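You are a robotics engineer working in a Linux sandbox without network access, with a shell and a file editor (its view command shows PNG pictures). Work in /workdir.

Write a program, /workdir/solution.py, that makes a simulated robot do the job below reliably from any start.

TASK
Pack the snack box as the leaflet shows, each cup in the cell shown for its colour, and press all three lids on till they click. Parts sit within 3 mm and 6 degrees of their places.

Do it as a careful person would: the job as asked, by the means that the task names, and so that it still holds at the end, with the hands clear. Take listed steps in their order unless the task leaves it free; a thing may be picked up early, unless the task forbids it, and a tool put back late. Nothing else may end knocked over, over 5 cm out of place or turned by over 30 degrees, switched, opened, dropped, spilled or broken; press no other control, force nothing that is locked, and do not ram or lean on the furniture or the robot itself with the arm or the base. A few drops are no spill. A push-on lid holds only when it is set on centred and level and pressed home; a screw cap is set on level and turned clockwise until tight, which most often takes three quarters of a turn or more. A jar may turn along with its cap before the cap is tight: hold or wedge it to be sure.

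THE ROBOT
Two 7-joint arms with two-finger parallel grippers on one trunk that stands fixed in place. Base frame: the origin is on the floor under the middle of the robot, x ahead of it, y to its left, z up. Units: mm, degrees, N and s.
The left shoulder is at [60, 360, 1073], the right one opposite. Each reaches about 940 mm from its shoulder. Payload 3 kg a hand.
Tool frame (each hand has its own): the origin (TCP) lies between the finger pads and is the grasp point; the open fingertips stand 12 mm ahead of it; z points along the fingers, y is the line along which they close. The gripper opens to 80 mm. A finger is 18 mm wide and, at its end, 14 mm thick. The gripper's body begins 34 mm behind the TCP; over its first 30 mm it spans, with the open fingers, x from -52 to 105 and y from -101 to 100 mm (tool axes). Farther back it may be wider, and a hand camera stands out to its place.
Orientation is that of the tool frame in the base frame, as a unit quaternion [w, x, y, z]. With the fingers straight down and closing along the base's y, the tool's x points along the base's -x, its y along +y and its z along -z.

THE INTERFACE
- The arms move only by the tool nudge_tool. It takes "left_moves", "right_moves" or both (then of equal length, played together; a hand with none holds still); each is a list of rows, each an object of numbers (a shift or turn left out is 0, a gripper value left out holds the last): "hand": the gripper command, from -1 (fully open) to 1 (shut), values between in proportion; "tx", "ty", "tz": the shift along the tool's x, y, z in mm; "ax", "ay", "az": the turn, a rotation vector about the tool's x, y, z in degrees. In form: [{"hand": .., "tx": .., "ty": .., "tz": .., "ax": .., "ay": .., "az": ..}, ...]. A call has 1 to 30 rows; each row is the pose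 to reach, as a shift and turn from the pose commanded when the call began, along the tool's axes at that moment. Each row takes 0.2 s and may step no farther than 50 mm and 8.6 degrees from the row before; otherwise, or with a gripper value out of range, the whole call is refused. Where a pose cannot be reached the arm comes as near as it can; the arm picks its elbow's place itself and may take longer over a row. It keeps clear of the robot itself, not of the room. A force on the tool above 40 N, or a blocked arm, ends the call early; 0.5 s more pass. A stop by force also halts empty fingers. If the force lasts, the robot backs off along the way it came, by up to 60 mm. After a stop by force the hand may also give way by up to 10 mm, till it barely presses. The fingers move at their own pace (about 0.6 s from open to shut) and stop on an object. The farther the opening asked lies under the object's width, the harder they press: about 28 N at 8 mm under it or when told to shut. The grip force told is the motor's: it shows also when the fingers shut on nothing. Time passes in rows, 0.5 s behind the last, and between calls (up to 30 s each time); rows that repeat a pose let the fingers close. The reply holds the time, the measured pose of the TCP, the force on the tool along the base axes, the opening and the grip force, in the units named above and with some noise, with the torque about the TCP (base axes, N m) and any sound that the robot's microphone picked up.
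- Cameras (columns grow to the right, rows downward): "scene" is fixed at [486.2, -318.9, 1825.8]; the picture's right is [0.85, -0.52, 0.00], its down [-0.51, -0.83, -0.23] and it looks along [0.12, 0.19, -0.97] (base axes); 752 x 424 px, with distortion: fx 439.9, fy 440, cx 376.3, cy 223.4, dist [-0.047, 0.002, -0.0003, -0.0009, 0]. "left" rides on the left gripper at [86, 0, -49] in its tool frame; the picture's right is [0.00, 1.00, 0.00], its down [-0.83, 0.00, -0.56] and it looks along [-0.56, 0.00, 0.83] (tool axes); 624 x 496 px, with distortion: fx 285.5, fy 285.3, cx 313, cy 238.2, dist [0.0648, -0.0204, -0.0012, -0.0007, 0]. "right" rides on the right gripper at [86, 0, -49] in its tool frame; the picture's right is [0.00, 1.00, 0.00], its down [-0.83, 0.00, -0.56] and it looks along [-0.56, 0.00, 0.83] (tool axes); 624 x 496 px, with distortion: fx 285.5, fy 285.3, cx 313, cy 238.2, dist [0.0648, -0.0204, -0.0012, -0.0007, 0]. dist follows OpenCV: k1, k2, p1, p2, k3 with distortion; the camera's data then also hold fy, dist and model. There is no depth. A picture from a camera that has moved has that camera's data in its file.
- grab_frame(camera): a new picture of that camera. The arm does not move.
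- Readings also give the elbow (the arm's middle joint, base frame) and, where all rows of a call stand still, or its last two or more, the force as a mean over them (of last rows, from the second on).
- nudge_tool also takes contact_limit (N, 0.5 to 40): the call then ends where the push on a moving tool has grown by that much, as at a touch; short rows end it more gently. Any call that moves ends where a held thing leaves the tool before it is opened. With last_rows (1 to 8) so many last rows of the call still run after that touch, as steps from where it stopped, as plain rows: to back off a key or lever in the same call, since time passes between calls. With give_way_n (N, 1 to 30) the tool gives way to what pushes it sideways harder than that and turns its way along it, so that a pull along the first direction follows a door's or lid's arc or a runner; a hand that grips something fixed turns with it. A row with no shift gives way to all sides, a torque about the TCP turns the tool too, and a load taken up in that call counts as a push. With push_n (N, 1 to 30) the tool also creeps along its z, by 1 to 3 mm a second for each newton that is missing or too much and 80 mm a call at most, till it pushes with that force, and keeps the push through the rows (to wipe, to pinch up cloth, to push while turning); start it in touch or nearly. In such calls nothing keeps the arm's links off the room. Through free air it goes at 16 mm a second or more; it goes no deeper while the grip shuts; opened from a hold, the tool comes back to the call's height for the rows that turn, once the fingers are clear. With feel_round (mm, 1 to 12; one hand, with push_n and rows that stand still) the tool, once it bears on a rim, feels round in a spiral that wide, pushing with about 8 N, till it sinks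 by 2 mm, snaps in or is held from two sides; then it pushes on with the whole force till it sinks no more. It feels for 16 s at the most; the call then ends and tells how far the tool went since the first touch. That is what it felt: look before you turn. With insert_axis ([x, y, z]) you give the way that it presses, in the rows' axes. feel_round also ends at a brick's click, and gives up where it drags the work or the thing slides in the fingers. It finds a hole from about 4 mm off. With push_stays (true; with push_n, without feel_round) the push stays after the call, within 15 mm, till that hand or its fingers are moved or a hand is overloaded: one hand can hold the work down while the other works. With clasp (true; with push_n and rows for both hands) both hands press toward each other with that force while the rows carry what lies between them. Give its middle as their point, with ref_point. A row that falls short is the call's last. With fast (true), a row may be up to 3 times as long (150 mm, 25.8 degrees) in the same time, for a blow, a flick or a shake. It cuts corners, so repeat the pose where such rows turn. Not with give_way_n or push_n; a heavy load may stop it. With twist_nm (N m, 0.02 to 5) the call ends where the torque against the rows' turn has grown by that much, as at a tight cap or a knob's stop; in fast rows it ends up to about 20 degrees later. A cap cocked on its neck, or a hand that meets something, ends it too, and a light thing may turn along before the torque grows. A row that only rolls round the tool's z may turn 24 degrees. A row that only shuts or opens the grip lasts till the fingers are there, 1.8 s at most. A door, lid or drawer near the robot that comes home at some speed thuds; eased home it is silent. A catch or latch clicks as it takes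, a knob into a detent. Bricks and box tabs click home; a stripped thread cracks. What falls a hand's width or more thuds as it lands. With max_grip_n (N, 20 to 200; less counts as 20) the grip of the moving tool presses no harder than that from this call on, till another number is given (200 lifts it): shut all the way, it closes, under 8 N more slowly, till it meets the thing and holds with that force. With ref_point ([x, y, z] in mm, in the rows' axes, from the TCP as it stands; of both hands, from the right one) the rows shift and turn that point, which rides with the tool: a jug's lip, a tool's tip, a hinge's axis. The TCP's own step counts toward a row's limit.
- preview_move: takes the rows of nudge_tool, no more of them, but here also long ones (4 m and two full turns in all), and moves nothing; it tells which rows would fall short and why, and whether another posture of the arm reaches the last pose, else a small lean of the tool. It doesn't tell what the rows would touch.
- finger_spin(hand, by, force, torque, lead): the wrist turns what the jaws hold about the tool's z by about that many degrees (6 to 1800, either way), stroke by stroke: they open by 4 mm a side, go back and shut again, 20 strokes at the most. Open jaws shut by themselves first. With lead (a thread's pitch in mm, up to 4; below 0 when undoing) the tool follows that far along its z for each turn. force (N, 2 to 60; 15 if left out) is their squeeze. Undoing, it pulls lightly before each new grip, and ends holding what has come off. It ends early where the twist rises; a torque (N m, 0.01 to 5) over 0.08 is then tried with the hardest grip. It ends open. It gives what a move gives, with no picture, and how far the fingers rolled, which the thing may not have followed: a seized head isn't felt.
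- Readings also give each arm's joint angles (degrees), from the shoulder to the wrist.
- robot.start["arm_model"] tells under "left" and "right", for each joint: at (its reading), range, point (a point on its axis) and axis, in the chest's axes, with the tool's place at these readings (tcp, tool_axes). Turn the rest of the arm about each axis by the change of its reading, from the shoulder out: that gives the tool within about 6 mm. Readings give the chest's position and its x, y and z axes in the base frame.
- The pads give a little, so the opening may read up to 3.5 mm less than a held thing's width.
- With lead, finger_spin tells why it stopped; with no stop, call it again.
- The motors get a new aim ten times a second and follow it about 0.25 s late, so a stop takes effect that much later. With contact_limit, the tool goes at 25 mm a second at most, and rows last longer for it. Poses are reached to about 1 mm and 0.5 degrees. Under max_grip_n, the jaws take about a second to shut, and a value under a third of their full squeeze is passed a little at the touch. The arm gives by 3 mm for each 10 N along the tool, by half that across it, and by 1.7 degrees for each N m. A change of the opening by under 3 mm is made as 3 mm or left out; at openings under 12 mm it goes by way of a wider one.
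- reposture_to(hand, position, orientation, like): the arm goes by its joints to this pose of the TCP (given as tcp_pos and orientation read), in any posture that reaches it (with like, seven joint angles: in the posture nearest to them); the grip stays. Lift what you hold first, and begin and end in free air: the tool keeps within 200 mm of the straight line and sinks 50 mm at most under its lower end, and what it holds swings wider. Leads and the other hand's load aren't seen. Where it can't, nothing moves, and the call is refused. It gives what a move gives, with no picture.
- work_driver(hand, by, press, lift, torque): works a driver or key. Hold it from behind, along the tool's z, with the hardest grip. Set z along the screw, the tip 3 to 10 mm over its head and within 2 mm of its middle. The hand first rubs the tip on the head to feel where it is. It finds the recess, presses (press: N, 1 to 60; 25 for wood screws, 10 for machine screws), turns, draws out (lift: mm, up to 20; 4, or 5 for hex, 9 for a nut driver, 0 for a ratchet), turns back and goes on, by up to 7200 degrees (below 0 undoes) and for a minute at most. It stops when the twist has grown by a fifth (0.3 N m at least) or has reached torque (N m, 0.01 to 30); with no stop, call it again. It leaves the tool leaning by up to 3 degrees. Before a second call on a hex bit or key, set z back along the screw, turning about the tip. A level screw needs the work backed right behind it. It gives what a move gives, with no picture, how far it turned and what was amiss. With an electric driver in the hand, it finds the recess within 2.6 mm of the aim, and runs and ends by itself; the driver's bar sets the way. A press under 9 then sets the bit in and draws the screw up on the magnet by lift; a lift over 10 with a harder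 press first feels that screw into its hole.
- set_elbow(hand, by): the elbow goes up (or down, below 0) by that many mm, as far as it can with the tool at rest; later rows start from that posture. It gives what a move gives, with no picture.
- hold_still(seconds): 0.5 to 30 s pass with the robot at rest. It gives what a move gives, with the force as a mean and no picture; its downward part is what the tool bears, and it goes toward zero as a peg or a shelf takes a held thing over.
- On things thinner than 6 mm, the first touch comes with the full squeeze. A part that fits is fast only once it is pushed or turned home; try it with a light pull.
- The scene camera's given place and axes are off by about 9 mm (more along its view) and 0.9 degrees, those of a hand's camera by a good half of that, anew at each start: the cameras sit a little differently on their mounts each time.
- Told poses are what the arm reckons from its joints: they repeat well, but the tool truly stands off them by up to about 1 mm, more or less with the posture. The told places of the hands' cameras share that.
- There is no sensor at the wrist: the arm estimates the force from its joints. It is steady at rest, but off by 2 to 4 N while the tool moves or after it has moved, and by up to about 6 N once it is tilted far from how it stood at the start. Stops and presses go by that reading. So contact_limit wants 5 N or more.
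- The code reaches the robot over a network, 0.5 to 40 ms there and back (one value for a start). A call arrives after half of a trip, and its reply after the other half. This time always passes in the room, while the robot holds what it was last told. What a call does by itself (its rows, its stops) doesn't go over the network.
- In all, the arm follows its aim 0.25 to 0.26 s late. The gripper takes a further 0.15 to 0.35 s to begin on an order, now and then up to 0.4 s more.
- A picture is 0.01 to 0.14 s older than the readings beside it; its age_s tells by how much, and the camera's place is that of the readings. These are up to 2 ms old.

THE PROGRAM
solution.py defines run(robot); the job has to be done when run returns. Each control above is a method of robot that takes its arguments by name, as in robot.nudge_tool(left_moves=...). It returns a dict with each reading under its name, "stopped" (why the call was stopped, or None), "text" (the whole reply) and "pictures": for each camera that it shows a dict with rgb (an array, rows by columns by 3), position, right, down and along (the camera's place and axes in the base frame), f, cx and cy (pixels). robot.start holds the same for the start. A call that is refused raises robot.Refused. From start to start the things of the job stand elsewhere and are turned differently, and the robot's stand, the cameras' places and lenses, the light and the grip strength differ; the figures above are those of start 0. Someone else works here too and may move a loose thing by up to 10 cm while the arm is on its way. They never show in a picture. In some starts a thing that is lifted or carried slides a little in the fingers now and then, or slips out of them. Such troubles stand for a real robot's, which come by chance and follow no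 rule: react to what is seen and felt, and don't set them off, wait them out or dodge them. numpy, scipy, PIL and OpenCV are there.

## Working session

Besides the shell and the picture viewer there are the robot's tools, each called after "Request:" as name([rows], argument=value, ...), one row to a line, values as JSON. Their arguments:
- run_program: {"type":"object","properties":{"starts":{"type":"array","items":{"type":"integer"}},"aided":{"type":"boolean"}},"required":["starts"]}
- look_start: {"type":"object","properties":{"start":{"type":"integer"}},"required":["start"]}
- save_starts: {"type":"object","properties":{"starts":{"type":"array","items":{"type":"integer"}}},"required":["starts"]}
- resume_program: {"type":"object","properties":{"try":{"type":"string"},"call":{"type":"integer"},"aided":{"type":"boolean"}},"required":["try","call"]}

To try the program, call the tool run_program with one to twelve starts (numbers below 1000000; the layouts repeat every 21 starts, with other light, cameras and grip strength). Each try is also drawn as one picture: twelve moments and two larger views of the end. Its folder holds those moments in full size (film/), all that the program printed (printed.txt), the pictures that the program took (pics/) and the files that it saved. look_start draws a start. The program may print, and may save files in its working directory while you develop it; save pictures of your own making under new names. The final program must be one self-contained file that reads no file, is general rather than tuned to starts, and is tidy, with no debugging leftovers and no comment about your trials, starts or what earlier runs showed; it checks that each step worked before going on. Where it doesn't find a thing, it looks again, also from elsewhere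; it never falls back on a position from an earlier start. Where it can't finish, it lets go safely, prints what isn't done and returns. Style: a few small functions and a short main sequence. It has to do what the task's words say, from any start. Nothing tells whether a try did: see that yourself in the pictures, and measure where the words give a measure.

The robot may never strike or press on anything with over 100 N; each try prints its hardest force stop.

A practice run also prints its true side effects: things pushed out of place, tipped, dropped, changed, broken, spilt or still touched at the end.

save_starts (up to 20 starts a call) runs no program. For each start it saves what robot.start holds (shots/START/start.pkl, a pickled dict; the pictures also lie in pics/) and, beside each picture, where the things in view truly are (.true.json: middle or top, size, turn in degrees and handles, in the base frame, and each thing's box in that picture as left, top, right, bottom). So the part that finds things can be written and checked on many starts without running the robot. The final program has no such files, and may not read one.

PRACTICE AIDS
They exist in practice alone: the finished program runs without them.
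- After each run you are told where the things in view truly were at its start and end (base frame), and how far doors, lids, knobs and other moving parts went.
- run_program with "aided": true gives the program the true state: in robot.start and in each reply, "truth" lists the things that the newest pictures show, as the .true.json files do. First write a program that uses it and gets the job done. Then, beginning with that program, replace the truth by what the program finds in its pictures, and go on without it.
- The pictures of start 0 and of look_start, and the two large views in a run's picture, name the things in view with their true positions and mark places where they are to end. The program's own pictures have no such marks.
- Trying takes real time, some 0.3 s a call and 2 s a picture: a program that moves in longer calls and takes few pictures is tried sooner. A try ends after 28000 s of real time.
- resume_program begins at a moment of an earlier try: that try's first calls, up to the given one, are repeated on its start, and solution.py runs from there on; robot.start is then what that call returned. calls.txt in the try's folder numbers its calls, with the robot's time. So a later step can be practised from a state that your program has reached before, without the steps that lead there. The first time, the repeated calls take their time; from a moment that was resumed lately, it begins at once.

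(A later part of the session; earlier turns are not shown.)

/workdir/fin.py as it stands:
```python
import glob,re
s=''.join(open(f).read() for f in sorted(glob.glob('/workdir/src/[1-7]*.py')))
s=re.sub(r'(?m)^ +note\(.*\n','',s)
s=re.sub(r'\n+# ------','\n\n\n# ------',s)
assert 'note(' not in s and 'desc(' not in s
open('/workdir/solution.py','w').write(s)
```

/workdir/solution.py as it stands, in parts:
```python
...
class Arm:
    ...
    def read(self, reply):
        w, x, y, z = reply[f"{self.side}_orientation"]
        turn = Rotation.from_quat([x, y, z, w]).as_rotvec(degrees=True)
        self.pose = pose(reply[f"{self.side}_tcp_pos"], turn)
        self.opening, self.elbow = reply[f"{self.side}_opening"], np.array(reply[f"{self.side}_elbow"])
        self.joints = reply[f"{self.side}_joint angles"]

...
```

Request:
run_program(starts=[18,12,3,20,16,9], aided=true)

```text
start 18: the program ran to its end; ended at 407 s after 255 calls; force stops 0; side effects: none; picture: runs/031_start18/film.png
truly, at the start (base frame, mm): snack box middle [480.0, 4.0, 767.0], turned -143.0 degrees; cooling block middle [413.0, 393.0, 758.0], turned -26.0 degrees; cooling block middle [418.0, 280.0, 758.0], turned -82.0 degrees; cooling block middle [430.0, 193.0, 758.0], turned -82.0 degrees; short divider middle [415.0, -201.0, 772.0], turned 2.0 degrees; short divider middle [416.0, -241.0, 772.0], turned 2.0 degrees; long divider middle [454.0, -160.0, 762.0], turned 2.0 degrees; pepper cup middle [466.0, -385.0, 770.0], turned -88.0 degrees; cucumber cup middle [380.0, -304.0, 770.0], turned -88.0 degrees; cheese cup middle [569.0, -207.0, 770.0], turned -65.0 degrees; olive cup middle [356.0, -396.0, 770.0], turned -97.0 degrees; hummus pot middle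 [469.0, -310.0, 770.0], turned -152.0 degrees; hummus pot middle [550.0, -382.0, 770.0], turned -88.0 degrees; dip lid middle [662.0, -270.0, 754.0], turned -109.0 degrees; dip lid middle [662.0, -405.0, 752.0], turned -174.0 degrees; snack box lid middle [588.0, 304.0, 778.0], turned -82.0 degrees
truly, at the end (base frame, mm): snack box middle [479.0, 5.0, 767.0], turned -143.0 degrees; cooling block middle [426.0, -33.0, 754.0], turned -144.0 degrees; cooling block middle [480.0, 4.0, 754.0], turned -142.0 degrees; cooling block middle [533.0, 44.0, 754.0], turned -146.0 degrees; short divider middle [452.0, -15.0, 768.0], turned 127.0 degrees; short divider middle [506.0, 24.0, 768.0], turned 127.0 degrees; long divider middle [454.0, -160.0, 762.0], turned 2.0 degrees; pepper cup middle [466.0, -385.0, 770.0], turned -88.0 degrees; cucumber cup middle [380.0, -304.0, 770.0], turned -88.0 degrees; cheese cup middle [569.0, -207.0, 770.0], turned -65.0 degrees; olive cup middle [356.0, -396.0, 770.0], turned -97.0 degrees; hummus pot middle [469.0, -310.0, 770.0], turned -152.0 degrees; hummus pot middle [550.0, -382.0, 770.0], turned -88.0 degrees; dip lid middle [662.0, -270.0, 754.0], turned -109.0 degrees; dip lid middle [662.0, -405.0, 752.0], turned -174.0 degrees; snack box lid middle [588.0, 304.0, 778.0], turned -82.0 degrees

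start 12: the program ran to its end; ended at 365 s after 231 calls; force stops 0; side effects: none; picture: runs/031_start12/film.png
truly, at the start (base frame, mm): snack box middle [518.0, 10.0, 767.0], turned 111.0 degrees; cooling block middle [421.0, 396.0, 758.0], turned -90.0 degrees; cooling block middle [421.0, 308.0, 758.0], turned -90.0 degrees; cooling block middle [421.0, 220.0, 758.0], turned -90.0 degrees; short divider middle [410.0, -195.0, 772.0], turned 0.0 degrees; short divider middle [410.0, -235.0, 772.0], turned 0.0 degrees; long divider middle [450.0, -155.0, 762.0], turned 0.0 degrees; pepper cup middle [461.0, -399.0, 770.0], turned -55.0 degrees; cucumber cup middle [364.0, -288.0, 770.0], turned -85.0 degrees; cheese cup middle [528.0, -213.0, 770.0], turned -70.0 degrees; olive cup middle [357.0, -395.0, 770.0], turned -28.0 degrees; hummus pot middle [527.0, -307.0, 770.0], turned 167.0 degrees; hummus pot middle [540.0, -380.0, 770.0], turned -90.0 degrees; dip lid middle [663.0, -297.0, 754.0], turned -12.0 degrees; dip lid middle [646.0, -398.0, 753.0], turned -101.0 degrees; snack box lid middle [593.0, 307.0, 778.0], turned -90.0 degrees
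truly, at the end (base frame, mm): snack box middle [520.0, 11.0, 767.0], turned 111.0 degrees; cooling block middle [544.0, -50.0, 754.0], turned -69.0 degrees; cooling block middle [520.0, 11.0, 754.0], turned -69.0 degrees; cooling block middle [496.0, 73.0, 754.0], turned -71.0 degrees; short divider middle [532.0, -19.0, 768.0], turned 21.0 degrees; short divider middle [508.0, 42.0, 768.0], turned 21.0 degrees; long divider middle [450.0, -155.0, 762.0], turned 0.0 degrees; pepper cup middle [461.0, -399.0, 770.0], turned -55.0 degrees; cucumber cup middle [364.0, -288.0, 770.0], turned -85.0 degrees; cheese cup middle [528.0, -213.0, 770.0], turned -70.0 degrees; olive cup middle [357.0, -395.0, 770.0], turned -28.0 degrees; hummus pot middle [527.0, -307.0, 770.0], turned 167.0 degrees; hummus pot middle [540.0, -380.0, 770.0], turned -90.0 degrees; dip lid middle [663.0, -297.0, 754.0], turned -12.0 degrees; dip lid middle [646.0, -398.0, 753.0], turned -101.0 degrees; snack box lid middle [593.0, 307.0, 778.0], turned -90.0 degrees

start 3: the program ran to its end; ended at 286 s after 180 calls; force stops 0; side effects: none; picture: runs/031_start3/film.png
truly, at the start (base frame, mm): snack box middle [604.0, 59.0, 767.0], turned -179.0 degrees; cooling block middle [453.0, 443.0, 758.0], turned -90.0 degrees; cooling block middle [453.0, 355.0, 758.0], turned -90.0 degrees; cooling block middle [391.0, 221.0, 757.0], turned -13.0 degrees; short divider middle [440.0, -168.0, 772.0], turned 4.0 degrees; short divider middle [443.0, -207.0, 772.0], turned 4.0 degrees; long divider middle [477.0, -125.0, 762.0], turned 4.0 degrees; pepper cup middle [498.0, -349.0, 770.0], turned -86.0 degrees; cucumber cup middle [409.0, -272.0, 770.0], turned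 -86.0 degrees; cheese cup middle [493.0, -266.0, 770.0], turned -86.0 degrees; olive cup middle [414.0, -355.0, 770.0], turned -86.0 degrees; hummus pot middle [564.0, -192.0, 770.0], turned -98.0 degrees; hummus pot middle [572.0, -294.0, 770.0], turned -130.0 degrees; dip lid middle [709.0, -256.0, 752.0], turned 169.0 degrees; dip lid middle [669.0, -338.0, 754.0], turned -86.0 degrees; snack box lid middle [625.0, 355.0, 778.0], turned -90.0 degrees
truly, at the end (base frame, mm): snack box middle [605.0, 61.0, 767.0], turned -179.0 degrees; cooling block middle [539.0, 60.0, 754.0], turned -178.0 degrees; cooling block middle [606.0, 61.0, 754.0], turned -179.0 degrees; cooling block middle [671.0, 62.0, 754.0], turned 2.0 degrees; short divider middle [572.0, 60.0, 768.0], turned 91.0 degrees; short divider middle [638.0, 61.0, 768.0], turned 91.0 degrees; long divider middle [477.0, -125.0, 762.0], turned 4.0 degrees; pepper cup middle [498.0, -349.0, 770.0], turned -86.0 degrees; cucumber cup middle [409.0, -272.0, 770.0], turned -86.0 degrees; cheese cup middle [493.0, -266.0, 770.0], turned -86.0 degrees; olive cup middle [414.0, -355.0, 770.0], turned -86.0 degrees; hummus pot middle [564.0, -192.0, 770.0], turned -98.0 degrees; hummus pot middle [572.0, -294.0, 770.0], turned -130.0 degrees; dip lid middle [709.0, -256.0, 752.0], turned 169.0 degrees; dip lid middle [669.0, -338.0, 754.0], turned -86.0 degrees; snack box lid middle [625.0, 355.0, 778.0], turned -90.0 degrees

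start 20: the program ran to its end; ended at 430 s after 259 calls; force stops 0; side effects: none; picture: runs/031_start20/film.png
truly, at the start (base frame, mm): snack box middle [683.0, 13.0, 767.0], turned 108.0 degrees; cooling block middle [468.0, 404.0, 758.0], turned -66.0 degrees; cooling block middle [503.0, 305.0, 758.0], turned -90.0 degrees; cooling block middle [491.0, 171.0, 757.0], turned -20.0 degrees; short divider middle [510.0, -195.0, 772.0], turned 0.0 degrees; short divider middle [510.0, -235.0, 772.0], turned 0.0 degrees; long divider middle [550.0, -155.0, 762.0], turned 0.0 degrees; pepper cup middle [556.0, -380.0, 770.0], turned -90.0 degrees; cucumber cup middle [472.0, -297.0, 770.0], turned -90.0 degrees; cheese cup middle [556.0, -297.0, 770.0], turned -90.0 degrees; olive cup middle [449.0, -381.0, 770.0], turned -69.0 degrees; hummus pot middle [640.0, -297.0, 770.0], turned -90.0 degrees; hummus pot middle [659.0, -229.0, 770.0], turned -3.0 degrees; dip lid middle [761.0, -275.0, 754.0], turned 117.0 degrees; dip lid middle [728.0, -380.0, 754.0], turned -90.0 degrees; snack box lid middle [675.0, 305.0, 778.0], turned -90.0 degrees
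truly, at the end (base frame, mm): snack box middle [684.0, 14.0, 767.0], turned 108.0 degrees; cooling block middle [704.0, -50.0, 754.0], turned -71.0 degrees; cooling block middle [683.0, 14.0, 754.0], turned -70.0 degrees; cooling block middle [662.0, 76.0, 754.0], turned 109.0 degrees; short divider middle [695.0, -17.0, 768.0], turned 18.0 degrees; short divider middle [674.0, 45.0, 768.0], turned 19.0 degrees; long divider middle [550.0, -155.0, 762.0], turned 0.0 degrees; pepper cup middle [556.0, -380.0, 770.0], turned -90.0 degrees; cucumber cup middle [472.0, -297.0, 770.0], turned -90.0 degrees; cheese cup middle [556.0, -297.0, 770.0], turned -90.0 degrees; olive cup middle [449.0, -381.0, 770.0], turned -69.0 degrees; hummus pot middle [640.0, -297.0, 770.0], turned -90.0 degrees; hummus pot middle [659.0, -229.0, 770.0], turned -3.0 degrees; dip lid middle [761.0, -275.0, 754.0], turned 117.0 degrees; dip lid middle [728.0, -380.0, 754.0], turned -90.0 degrees; snack box lid middle [675.0, 305.0, 778.0], turned -90.0 degrees

start 16: the program ran to its end; ended at 417 s after 253 calls; force stops 0; side effects: none; picture: runs/031_start16/film.png
truly, at the start (base frame, mm): snack box middle [636.0, 24.0, 767.0], turned 168.0 degrees; cooling block middle [573.0, 424.0, 758.0], turned 154.0 degrees; cooling block middle [565.0, 314.0, 758.0], turned -93.0 degrees; cooling block middle [515.0, 205.0, 758.0], turned -126.0 degrees; short divider middle [536.0, -211.0, 772.0], turned 3.0 degrees; short divider middle [538.0, -251.0, 772.0], turned 3.0 degrees; long divider middle [575.0, -169.0, 762.0], turned 3.0 degrees; pepper cup middle [591.0, -394.0, 770.0], turned -87.0 degrees; cucumber cup middle [503.0, -315.0, 770.0], turned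 -87.0 degrees; cheese cup middle [652.0, -311.0, 770.0], turned -1.0 degrees; olive cup middle [507.0, -398.0, 770.0], turned -87.0 degrees; hummus pot middle [664.0, -230.0, 770.0], turned 14.0 degrees; hummus pot middle [675.0, -390.0, 770.0], turned -87.0 degrees; dip lid middle [758.0, -303.0, 754.0], turned -87.0 degrees; dip lid middle [762.0, -386.0, 754.0], turned -87.0 degrees; snack box lid middle [737.0, 306.0, 778.0], turned -93.0 degrees
truly, at the end (base frame, mm): snack box middle [636.0, 25.0, 767.0], turned 168.0 degrees; cooling block middle [701.0, 11.0, 754.0], turned -12.0 degrees; cooling block middle [637.0, 25.0, 754.0], turned 168.0 degrees; cooling block middle [571.0, 38.0, 754.0], turned 169.0 degrees; short divider middle [668.0, 18.0, 768.0], turned 78.0 degrees; short divider middle [604.0, 31.0, 768.0], turned 78.0 degrees; long divider middle [575.0, -170.0, 762.0], turned 3.0 degrees; pepper cup middle [591.0, -394.0, 770.0], turned -87.0 degrees; cucumber cup middle [503.0, -315.0, 770.0], turned -87.0 degrees; cheese cup middle [652.0, -311.0, 770.0], turned -1.0 degrees; olive cup middle [507.0, -398.0, 770.0], turned -87.0 degrees; hummus pot middle [664.0, -230.0, 770.0], turned 14.0 degrees; hummus pot middle [675.0, -390.0, 770.0], turned -87.0 degrees; dip lid middle [758.0, -303.0, 754.0], turned -87.0 degrees; dip lid middle [762.0, -386.0, 754.0], turned -87.0 degrees; snack box lid middle [737.0, 306.0, 778.0], turned -93.0 degrees

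start 9: the program ran to its end; ended at 442 s after 281 calls; force stops 0; side effects: none; picture: runs/031_start9/film.png
truly, at the start (base frame, mm): snack box middle [677.0, -29.0, 767.0], turned -56.0 degrees; cooling block middle [508.0, 372.0, 758.0], turned -23.0 degrees; cooling block middle [553.0, 255.0, 758.0], turned -90.0 degrees; cooling block middle [496.0, 137.0, 758.0], turned -11.0 degrees; short divider middle [560.0, -245.0, 772.0], turned 0.0 degrees; short divider middle [560.0, -285.0, 772.0], turned 0.0 degrees; long divider middle [600.0, -205.0, 762.0], turned 0.0 degrees; pepper cup middle [643.0, -444.0, 770.0], turned 138.0 degrees; cucumber cup middle [522.0, -347.0, 770.0], turned -90.0 degrees; cheese cup middle [666.0, -362.0, 770.0], turned -179.0 degrees; olive cup middle [501.0, -450.0, 770.0], turned -47.0 degrees; hummus pot middle [702.0, -260.0, 770.0], turned -19.0 degrees; hummus pot middle [746.0, -426.0, 770.0], turned 90.0 degrees; dip lid middle [814.0, -344.0, 754.0], turned -98.0 degrees; dip lid middle [824.0, -453.0, 751.0], turned -30.0 degrees; snack box lid middle [725.0, 255.0, 778.0], turned -90.0 degrees
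truly, at the end (base frame, mm): snack box middle [651.0, -22.0, 767.0], turned -56.0 degrees; cooling block middle [687.0, -78.0, 754.0], turned -57.0 degrees; cooling block middle [650.0, -21.0, 754.0], turned -56.0 degrees; cooling block middle [614.0, 34.0, 754.0], turned 121.0 degrees; short divider middle [668.0, -49.0, 768.0], turned 34.0 degrees; short divider middle [632.0, 6.0, 768.0], turned 34.0 degrees; long divider middle [600.0, -205.0, 762.0], turned 0.0 degrees; pepper cup middle [643.0, -444.0, 770.0], turned 138.0 degrees; cucumber cup middle [522.0, -347.0, 770.0], turned -90.0 degrees; cheese cup middle [666.0, -362.0, 770.0], turned -179.0 degrees; olive cup middle [501.0, -450.0, 770.0], turned -47.0 degrees; hummus pot middle [702.0, -260.0, 770.0], turned -19.0 degrees; hummus pot middle [746.0, -426.0, 770.0], turned 90.0 degrees; dip lid middle [814.0, -344.0, 754.0], turned -98.0 degrees; dip lid middle [824.0, -453.0, 751.0], turned -30.0 degrees; snack box lid middle [725.0, 255.0, 778.0], turned -90.0 degrees
```

```bash
cd /workdir && python3 fin.py && wc solution.py && python3 -c "import ast;ast.parse(open('solution.py').read())" && awk 'length>120' solution.py | wc -l && grep -n "note(\|desc\|hang\.txt\|open(" solution.py | head; cp solution.py solution_032.py; rm -rf src_bak_032; cp -r src src_bak_032
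```

```text
 1445  9140 68019 solution.py
0
```

```bash
cd /workdir && cat solution.py | sed -n 1,420p
```

```text
"""Pack the snack box in the leaflet's order, guided by the two hand cameras.

Poses are 4x4 matrices in mm. A part's origin is the middle of its foot, x its long side.
"""
from contextlib import suppress
from dataclasses import dataclass
from functools import cache
from itertools import product

import cv2
import numpy as np
from numpy.linalg import inv, norm
from scipy.spatial.transform import Rotation


class Trouble(Exception):
    """A step did not work out; point is where its part may be looked for."""

    def __init__(self, text, point=None):
        super().__init__(text)
        self.point = point


class Lost(Exception):
    """The job cannot go on."""


# ---------------------------------------------------------------- geometry

def pose(shift=(0, 0, 0), turn=(0, 0, 0)):
    T = np.eye(4)
    T[:3, :3], T[:3, 3] = Rotation.from_rotvec(turn, degrees=True).as_matrix(), shift
    return T


def flat(x, y, z, yaw=0):
    return pose((x, y, z), (0, 0, yaw))


def down(point, yaw, pitch=0):
    """Fingers down with the camera looking toward yaw; pitch raises the camera's side."""
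    return flat(*point, yaw) @ pose(turn=(0, 180 + pitch, 0))


def raised(T, by):
    return pose((0, 0, by)) @ T


def backed(T, by):
    return T @ pose((0, 0, -by))


def apply(T, points):
    return np.asarray(points, float) @ T[:3, :3].T + T[:3, 3]


def screw(T):
    """Shift and rotation vector of a pose."""
    return np.r_[T[:3, 3], Rotation.from_matrix(T[:3, :3]).as_rotvec(degrees=True)]


def gap(A, B):
    """How far two poses lie apart, a degree counting as a millimetre."""
    return norm(screw(inv(A) @ B))


def heading(T):
    return np.degrees(np.arctan2(-T[0, 1], T[1, 1]))


def tilt(T):
    return np.degrees(np.arccos(np.clip(T[2, 2], -1, 1)))


def azimuth(vector):
    return np.degrees(np.arctan2(vector[1], vector[0]))


def wrap(angle, middle=0):
    return (angle - middle + 180) % 360 - 180 + middle


def unit(vector):
    return vector / norm(vector)


def slab(length, width, z0, z1, radius=0.0, x=0.0, y=0.0, taper=0.0):
    """Corners of a prism with rounded upright edges, its foot narrower by taper."""
    a = np.radians(np.add.outer([0, 90, 180, 270], np.linspace(0, 90, 2 + int(radius / 2.5))))
    hubs = np.array([[1, 1], [-1, 1], [-1, -1], [1, -1]]) * [length / 2 - radius, width / 2 - radius]
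    rings = [(hubs[:, None] + [x, y] + r * np.dstack([np.cos(a), np.sin(a)])).reshape(-1, 2)
             for r in (radius - taper, radius)]
    return np.vstack([np.c_[ring, np.full(len(ring), z)] for ring, z in zip(rings, (z0, z1))])


# ---------------------------------------------------------------- the parts

TABLE, TRAY = 740.0, 8.0
RIM, FLOOR, DECK = 54.0, 4.0, 24.0  # above the box's foot: its rim, its floor, the blocks' top

WOOD = np.array([1.28, 1, .7])  # the table's red, green and blue in white light

# hue, half the hue range, least saturation
COLOURS = {"teal": (174, 22, .3), "blue": (200, 27, .125), "red": (2, 13, .55),
           "orange": (23, 10, .6), "yellow": (45, 13, .58), "green": (98, 32, .28),
           "purple": (276, 40, .22), "wood": (31, 14, .24)}


@dataclass(frozen=True, eq=False)
class Kind:
    """A sort of part: pieces are its convex outlines, width is what the jaws close on, tips how high they end."""
    name: str
    colour: str
    pieces: list
    height: float
    width: float
    tips: float
    round: bool = False
    notches: tuple = ()

    @property
    def middle(self):
        return pose((0, 0, self.height / 2))

    @property
    def lying(self):
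        return pose((0, 0, np.vstack(self.pieces)[:, 1].max()), (88, 0, 0)) @ inv(self.middle)

    @property
    def body(self):
        return self.pieces + [LID_DOME] * (self is LID)


def cup(name, colour):
    return Kind(name, colour, [slab(52, 52, 0, 43.6, 26, taper=3)], 44, 51, 33, True)


BOX = Kind("box", "teal", [slab(204, 138, 0, 53.2, 5), slab(213.8, 147.8, 40.2, 43.4)], 50, 3, 45.5)
SHORT = Kind("short divider", "white", [slab(130, 3, 0, 48)], 48, 3, 30, notches=[(0, 0, 42)])
LONG = Kind("long divider", "white", [slab(196, 3, 0, 27.5)], 27.5, 3, 9, notches=[(33, 0, 6), (-33, 0, 6)])
BLOCK = Kind("cooling block", "blue", [slab(50, 58, 0, 18.3, 9, x) for x in (38, -38)]
             + [slab(60, 29.7, 0, 18.3)], 20, 30, 10)
OLIVE, CHEESE = cup("olive cup", "purple"), cup("cheese cup", "yellow")
CUCUMBER, PEPPER = cup("cucumber cup", "green"), cup("pepper cup", "red")
POT = cup("hummus pot", "orange")
DIP_LID = Kind("dip lid", "white", [slab(57.6, 57.6, 0, 11.5, 28.8)], 12, 58, 2, True)
LID = Kind("box lid", "teal", [slab(68.7, 15, 40, 58.1, 2.5)], 60, 15.7, 43)
LID_DOME = slab(213, 147, 0, 40, 5)
DIVIDERS, CUPS, LIDS = (SHORT, LONG), (OLIVE, CHEESE, CUCUMBER, PEPPER, POT), (DIP_LID, LID)
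SNUG = (SHORT, LONG, LID)  # parts that have no play in their places


def centre(kind, T):
    return (T @ kind.middle)[:3, 3]


def fallen(kind, T):
    return tilt(T) > 40 if kind in CUPS else kind in DIVIDERS and abs(T[2, 1]) > .5


@cache
def hand_pieces(opening):
    """The fingers, the gripper's body and its camera as blocks in the tool frame."""
    fingers = [slab(wide, thick, z0, z1, y=side * (opening / 2 + out))
               for side in (1, -1)
               for wide, thick, z0, z1, out in ((18, 14, -7, 12, 7), (20, 14, -16, -7, 13),
                                                (21, 18, -36, -16, 17.5))]
    return fingers + [slab(64, 202, -90, -35), slab(104, 50, -90, -48),
                      slab(45, 50, -80, -34, x=83)]


# ---------------------------------------------------------------- seeing

class View:
    """A hand camera picture, undistorted and white-balanced on the table, with the hand's pose for it."""

    def __init__(self, picture, arm):
        self.arm, self.hand = arm, arm.pose
        self.K = np.array([[picture["f"], 0, picture["cx"]],
                           [0, picture.get("fy", picture["f"]), picture["cy"]], [0, 0, 1]])
        size = picture["rgb"].shape[1::-1]
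        u, v = cv2.initUndistortRectifyMap(self.K, np.array(picture.get("dist", [0] * 5), float),
                                           None, self.K, size, cv2.CV_32FC1)
        rgb = cv2.remap(picture["rgb"].astype(np.float32) / 255, u, v, cv2.INTER_LINEAR)
        self.rgb, self.masks = cv2.GaussianBlur(rgb, (0, 0), .7), {}
        if arm.balance is None:
            wood = np.median(self.rgb[self.mask("wood") > .5], axis=0)
            arm.balance = np.clip(np.nan_to_num(WOOD * wood[1] / wood, nan=1), .85, 1.15).astype(np.float32)
        self.rgb, self.masks = self.rgb * arm.balance, {}
        self.open = ((u > 4) & (v > 4) & (u < size[0] - 5) & (v < size[1] - 5)).astype(np.float32)
        self.hide(hand_pieces(arm.opening)[:-2], self.hand, 8 if arm.calibrated else 40)

    def project(self, points, mount=None):
        camera = self.hand @ (self.arm.mount if mount is None else mount)
        rays = (points - camera[:3, 3]) @ camera[:3, :3] @ self.K.T
        return rays[..., :2] / np.maximum(rays[..., 2:], 1)

    def hide(self, pieces, T, margin=8):
        """Leave out what these pieces cover."""
        for piece in pieces:
            if apply(inv(self.hand @ self.arm.mount) @ T, piece)[:, 2].max() > 0:
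                hull = cv2.convexHull(np.clip(self.project(apply(T, piece)), -9e3, 9e3).astype(np.int32))
                cv2.fillConvexPoly(self.open, hull, 0)
                cv2.polylines(self.open, [hull], True, 0, margin)

    def mask(self, colour):
        """How well each pixel matches a colour, from 0 to 1."""
        if colour not in self.masks:
            hue, sat, value = cv2.split(cv2.cvtColor(self.rgb, cv2.COLOR_RGB2HSV))
            if colour == "white":
                fits = np.clip((self.paleness(value) - .5) / .4, 0, 1) * np.clip(3.5 - 10 * sat, 0, 1)
            else:
                middle, span, least = COLOURS[colour]
                fits = (np.clip(3 - 3 * abs(wrap(hue - middle)) / span, 0, 1)
                        * np.clip((sat - least) / .12 + .5, 0, 1))
            if colour == "blue":
                fits *= np.clip((self.paleness(value) - .2) / .25, 0, 1)
            self.masks[colour] = fits.astype(np.float32)
        return self.masks[colour]

    def paleness(self, value):
        """Each pixel's weakest channel against the brightness of the table."""
        wood = value[self.mask("wood") > .9]
        return self.rgb.min(2) / np.median(wood if wood.size > 2000 else value)

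    def overhead(self, colour, grid):
        """The colour's mask at these points of the room, NaN where they are not in sight."""
        pixels = self.project(grid)
        return np.where(sample(self.open, pixels) > .99, sample(self.mask(colour), pixels), np.nan)


def sample(image, pixels):
    return cv2.remap(image, np.clip(pixels, -9, 9e3).astype(np.float32), None, cv2.INTER_LINEAR)


def border(view, pieces, T, mount):
    """Points round the pieces' picture, their normals, and a pixel's distance outside it."""
    points, normals, lines = [], [], []
    for piece in pieces:
        pixels = np.clip(view.project(apply(T, piece), mount), -900, 1500)
        a = cv2.convexHull(pixels.astype(np.float32), returnPoints=False)[:, 0]
        b = np.roll(a, -1)
        length = norm(pixels[b] - pixels[a], axis=1) + 1e-9
        out = (pixels[b] - pixels[a])[:, ::-1] * [1, -1] / length[:, None]
        count = (length / 2.5 + .8).astype(int)
        side = np.repeat(range(len(a)), count)
        part = ((np.arange(len(side)) - (count.cumsum() - count)[side] + .5) / count[side])[:, None]
        points.append(piece[a[side]] * (1 - part) + piece[b[side]] * part)
        normals.append(out[side])
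        lines.append((out, (out * pixels[a]).sum(1)))

    def beyond(pixels):
        return np.min([(pixels @ out.T - offset).max(1) for out, offset in lines], axis=0)

    points, normals = np.vstack(points), np.vstack(normals)
    outer = beyond(view.project(apply(T, points), mount)) > -.1
    return points[outer], normals[outer], beyond


def outline(view, kind, T, reach=0, mount=None):
    """Points where the part's colour may end: its silhouette and, as shaded sides lose their
    colour, the edge of its top. Sides too narrow to tell the two apart are left out."""
    points, normals, beyond = border(view, kind.pieces, T, mount)
    outer = np.ones(len(points), bool)
    pixels = view.project(apply(T, points), mount)
    keep = points[:, 2] > 20  # the box's foot is lost in its shadow
    if kind is not BOX:
        rings = [piece.reshape(2, -1, 3)[int(T[2, 2] > -.7)] for piece in kind.pieces]
        top, top_normals, beyond_top = border(view, rings, T, mount)
        top_pixels = view.project(apply(T, top), mount)
        side = np.r_[beyond_top(pixels), -beyond(top_pixels)]
        points, normals = np.vstack([points, top]), np.vstack([normals, top_normals])
        pixels, outer = np.vstack([pixels, top_pixels]), np.r_[outer, np.zeros(len(top), bool)]
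        keep = (side > reach + 2) | outer & ((side < .7) | (reach == 0))
    if len(pixels):
        keep = keep & (sample(view.open, pixels[None])[0] > .99)
    return points[keep], pixels[keep], normals[keep], outer[keep]


def edge_offsets(view, colour, pixels, normals, reach):
    """How far out along each normal the colour ends; NaN where no such edge is near."""
    steps = np.arange(-reach - 3, reach + 3.1, .5)
    line = pixels[:, None] + steps[:, None] * normals[:, None]
    rgb, inside = sample(view.rgb, line), sample(view.mask(colour), line)
    own = (rgb * inside[..., None] ** 2).sum((0, 1)) + 1e-6
    own, ground = own / norm(own), rgb[:, 12:] / (norm(rgb[:, 12:], axis=2, keepdims=True) + 1e-6)
    apart = own - (.6 if colour == "white" else .97) * (ground @ own)[..., None] * ground
    change = ((rgb[:, 4:-8] - rgb[:, 8:-4]) * apart).sum(2).clip(0)
    ends = np.maximum(inside[:, :-12], inside[:, 3:-9]) - np.minimum(inside[:, 12:], inside[:, 9:-3])
    ends *= sample(view.open, line)[:, 6:-6]
    steps, rows = steps[6:-6], np.arange(len(pixels))
    best = np.argmax(change * ends * np.exp(-.5 * (steps / reach) ** 2), axis=1).clip(1, len(steps) - 2)
    before, peak, after = (change[rows, best + k] for k in (-1, 0, 1))
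    finer = np.clip((before - after) / np.minimum(2 * (before - 2 * peak + after), -1e-6), -1, 1)
    return np.where((ends[rows, best] > .25) & (peak > .004), steps[best] + finer / 2, np.nan)


def match(view, kind, T, reach, mount=None):
    """Outline points, their normals and the edge pixels found for them."""
    points, pixels, normals, _ = outline(view, kind, T, reach, mount)
    if not len(points):
        return points, normals, pixels
    offsets = edge_offsets(view, kind.colour, pixels, normals, reach)
    found = np.isfinite(offsets)
    return points[found], normals[found], (pixels + offsets[:, None] * normals)[found]


def evidence(view, kind, T):
    """How many outline points the picture bears out, and how many it should."""
    _, pixels, normals, outer = outline(view, kind, T)
    if outer.sum() < 20:
        return 0, 1
    return min(outer.sum(), np.sum(abs(edge_offsets(view, kind.colour, pixels, normals, 3)) < 2)), outer.sum()


def support(view, kind, T):
    return np.divide(*evidence(view, kind, T))


def align(kind, views, model, spread, reaches):
    """Parameters that put the outline on the edges; model maps them to (pose, camera mount)."""
    x, spread = np.zeros(len(spread)), np.array(spread, float) + 1e-4
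    for reach in reaches:
        T, mount = model(x)
        matches = [match(view, kind, T, reach, mount) for view in views]

        def misfit(x):
            T, mount = model(x)
            return np.concatenate([((view.project(apply(T, points), mount) - edges) * normals).sum(1)
                                   for view, (points, normals, edges) in zip(views, matches)])

        r = misfit(x)
        J = np.array([(misfit(x + step) - r) * 100 for step in np.eye(len(x)) / 100]).T
        move = np.zeros(len(x))
        for scale in (reach, reach / 2, reach / 3, reach / 3):
            weighted = J.T * .4 / (1 + ((r + J @ move) / scale) ** 2)
            move = -np.linalg.solve(weighted @ J + np.diag(spread ** -2), weighted @ r + x / spread ** 2)
        x = x + move
    return model(x)


def fit(kind, T, views, spread, reaches=(8, 5, 3, 2), about=None):
    """Refine a part's pose; spread is its freedom in shift and turn, in the frame about."""
    about = T if about is None else about
    rest = inv(about) @ T
    return align(kind, views, lambda x: (about @ pose(x[:3], x[3:]) @ rest, None), spread, reaches)[0]


def levelled(kind, T):
    """The pose without such leans as are too slight to be told from none."""
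    turn = np.degrees(np.cross(np.eye(3)[abs(T[2, :3]).argmax()], T[2, :3])) * np.sign(max(T[2, :3], key=abs))
    slight = 8 if T[2, 2] < -.9 else 2 if fallen(kind, T) else (10, 3, 3) if kind in DIVIDERS else 4
    return T @ kind.middle @ pose(turn=np.where(abs(turn) < slight, turn, 0)) @ inv(kind.middle)


def slid_along(kind, T, views):
    """Move a divider's pose along its length to where it covers the most white."""
    half, shifts = kind.pieces[0][:, 0].max(), np.arange(-64, 65)
    x, z = np.meshgrid(np.arange(-half - 64, half + 65), np.linspace(.8, 1, 5) * kind.height)
    white = np.nansum([view.overhead("white", apply(T, np.dstack([x, 0 * x, z]))) - .15 for view in views], (0, 1))
    score = np.convolve(white, np.ones(int(2 * half) + 1), "valid") - .15 * len(views) * abs(shifts)
    return T @ pose((shifts[score.argmax()], 0, 0))


def settle(kind, T, views, lean=10):
    """Refine the pose of a loose part; lean is how far the tilt of a tilted one may be off."""
    if kind is BOX:
        return fit(kind, T, views, (20, 20, .3 if views[0].arm.calibrated else 15, 0, 0, 10), (16, 16, 8, 5, 3, 2))
    if tilt(T) < 4:
        lean = 1 if kind in DIVIDERS or kind is LID else 10
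    spread = (10, 10, lean / 2, lean, lean, 0 if kind.round else 8)
    T = fit(kind, T, views, spread, (10, 8, 5, 3, 2), T @ kind.middle if kind.round else pose(centre(kind, T)))
    if kind in DIVIDERS and not fallen(kind, T):
        T = slid_along(kind, T, views)
        T = fit(kind, T, views, spread, (5, 3, 2), pose(centre(kind, T)))
    spread = (5, 5, lean / 4, 0, 0, 0 if kind.round else 3)
    return fit(kind, levelled(kind, T), views, spread, (5, 3, 2), pose(centre(kind, T)))


def stencil(kind, T, cell):
    """Weights that respond to the border of a part seen from above."""
    pieces = [apply(T, piece)[:, :2] for piece in kind.pieces]
    half = int((norm(np.vstack(pieces), axis=1).max() + 7) / cell)
    top = np.zeros((2 * half + 1,) * 2, np.uint8)
    for piece in pieces:
        cv2.fillConvexPoly(top, cv2.convexHull(((piece / cell + half) * 16).astype(np.int32)), 1, shift=4)
    band = cv2.getStructuringElement(cv2.MORPH_ELLIPSE, (7, 7))
    inner, outer = top - cv2.erode(top, band), cv2.dilate(top, band) - top
    return (inner / inner.sum() - outer / outer.sum()).astype(np.float32)


def table_grid(middle, radius, cell, z):
    x, y = np.meshgrid(*(np.arange(m - radius, m + radius, cell) for m in middle[:2]))
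    return np.dstack([x, y, np.full(x.shape, z)])


def candidates(kind, views, middle, radius, rest):
    """Rough poses at which the pictures suggest a part that rests like that."""
    cell, standing = 3 if kind is BOX else 1.5, tilt(rest) < 45
    grid = table_grid(middle, radius, cell, apply(rest, (0, 0, kind.height))[2])
    seen = np.array([view.overhead(kind.colour, grid) for view in views])
    top = (np.nansum(seen, 0) / np.isfinite(seen).sum(0).clip(1)).astype(np.float32)
    yaws = [0] if kind.round and standing else np.arange(-90, 90, 2 if kind.width < 5 and standing else 6)
    scores = np.array([cv2.filter2D(top, -1, stencil(kind, flat(0, 0, 0, yaw) @ rest, cell)) for yaw in yaws])
    score = scores.max(0)
    for _ in range(8):
        at = np.unravel_index(score.argmax(), score.shape)
        if score[at] < .15:
            break
        yield flat(*grid[at][:2], 0, yaws[scores[:, at[0], at[1]].argmax()]) @ rest
        score[norm(grid - grid[at], axis=2) < 25] = 0


def belief(kind, T, views):
    shares = [support(view, kind, T) for view in views if in_sight(view, kind, T)] or [0]
    return np.mean(shares) / 2 + max(shares) / 2


def detect(kind, views, middle, radius, foot):
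    """Poses at which the pictures show a part standing at about that height, each with its belief."""
```

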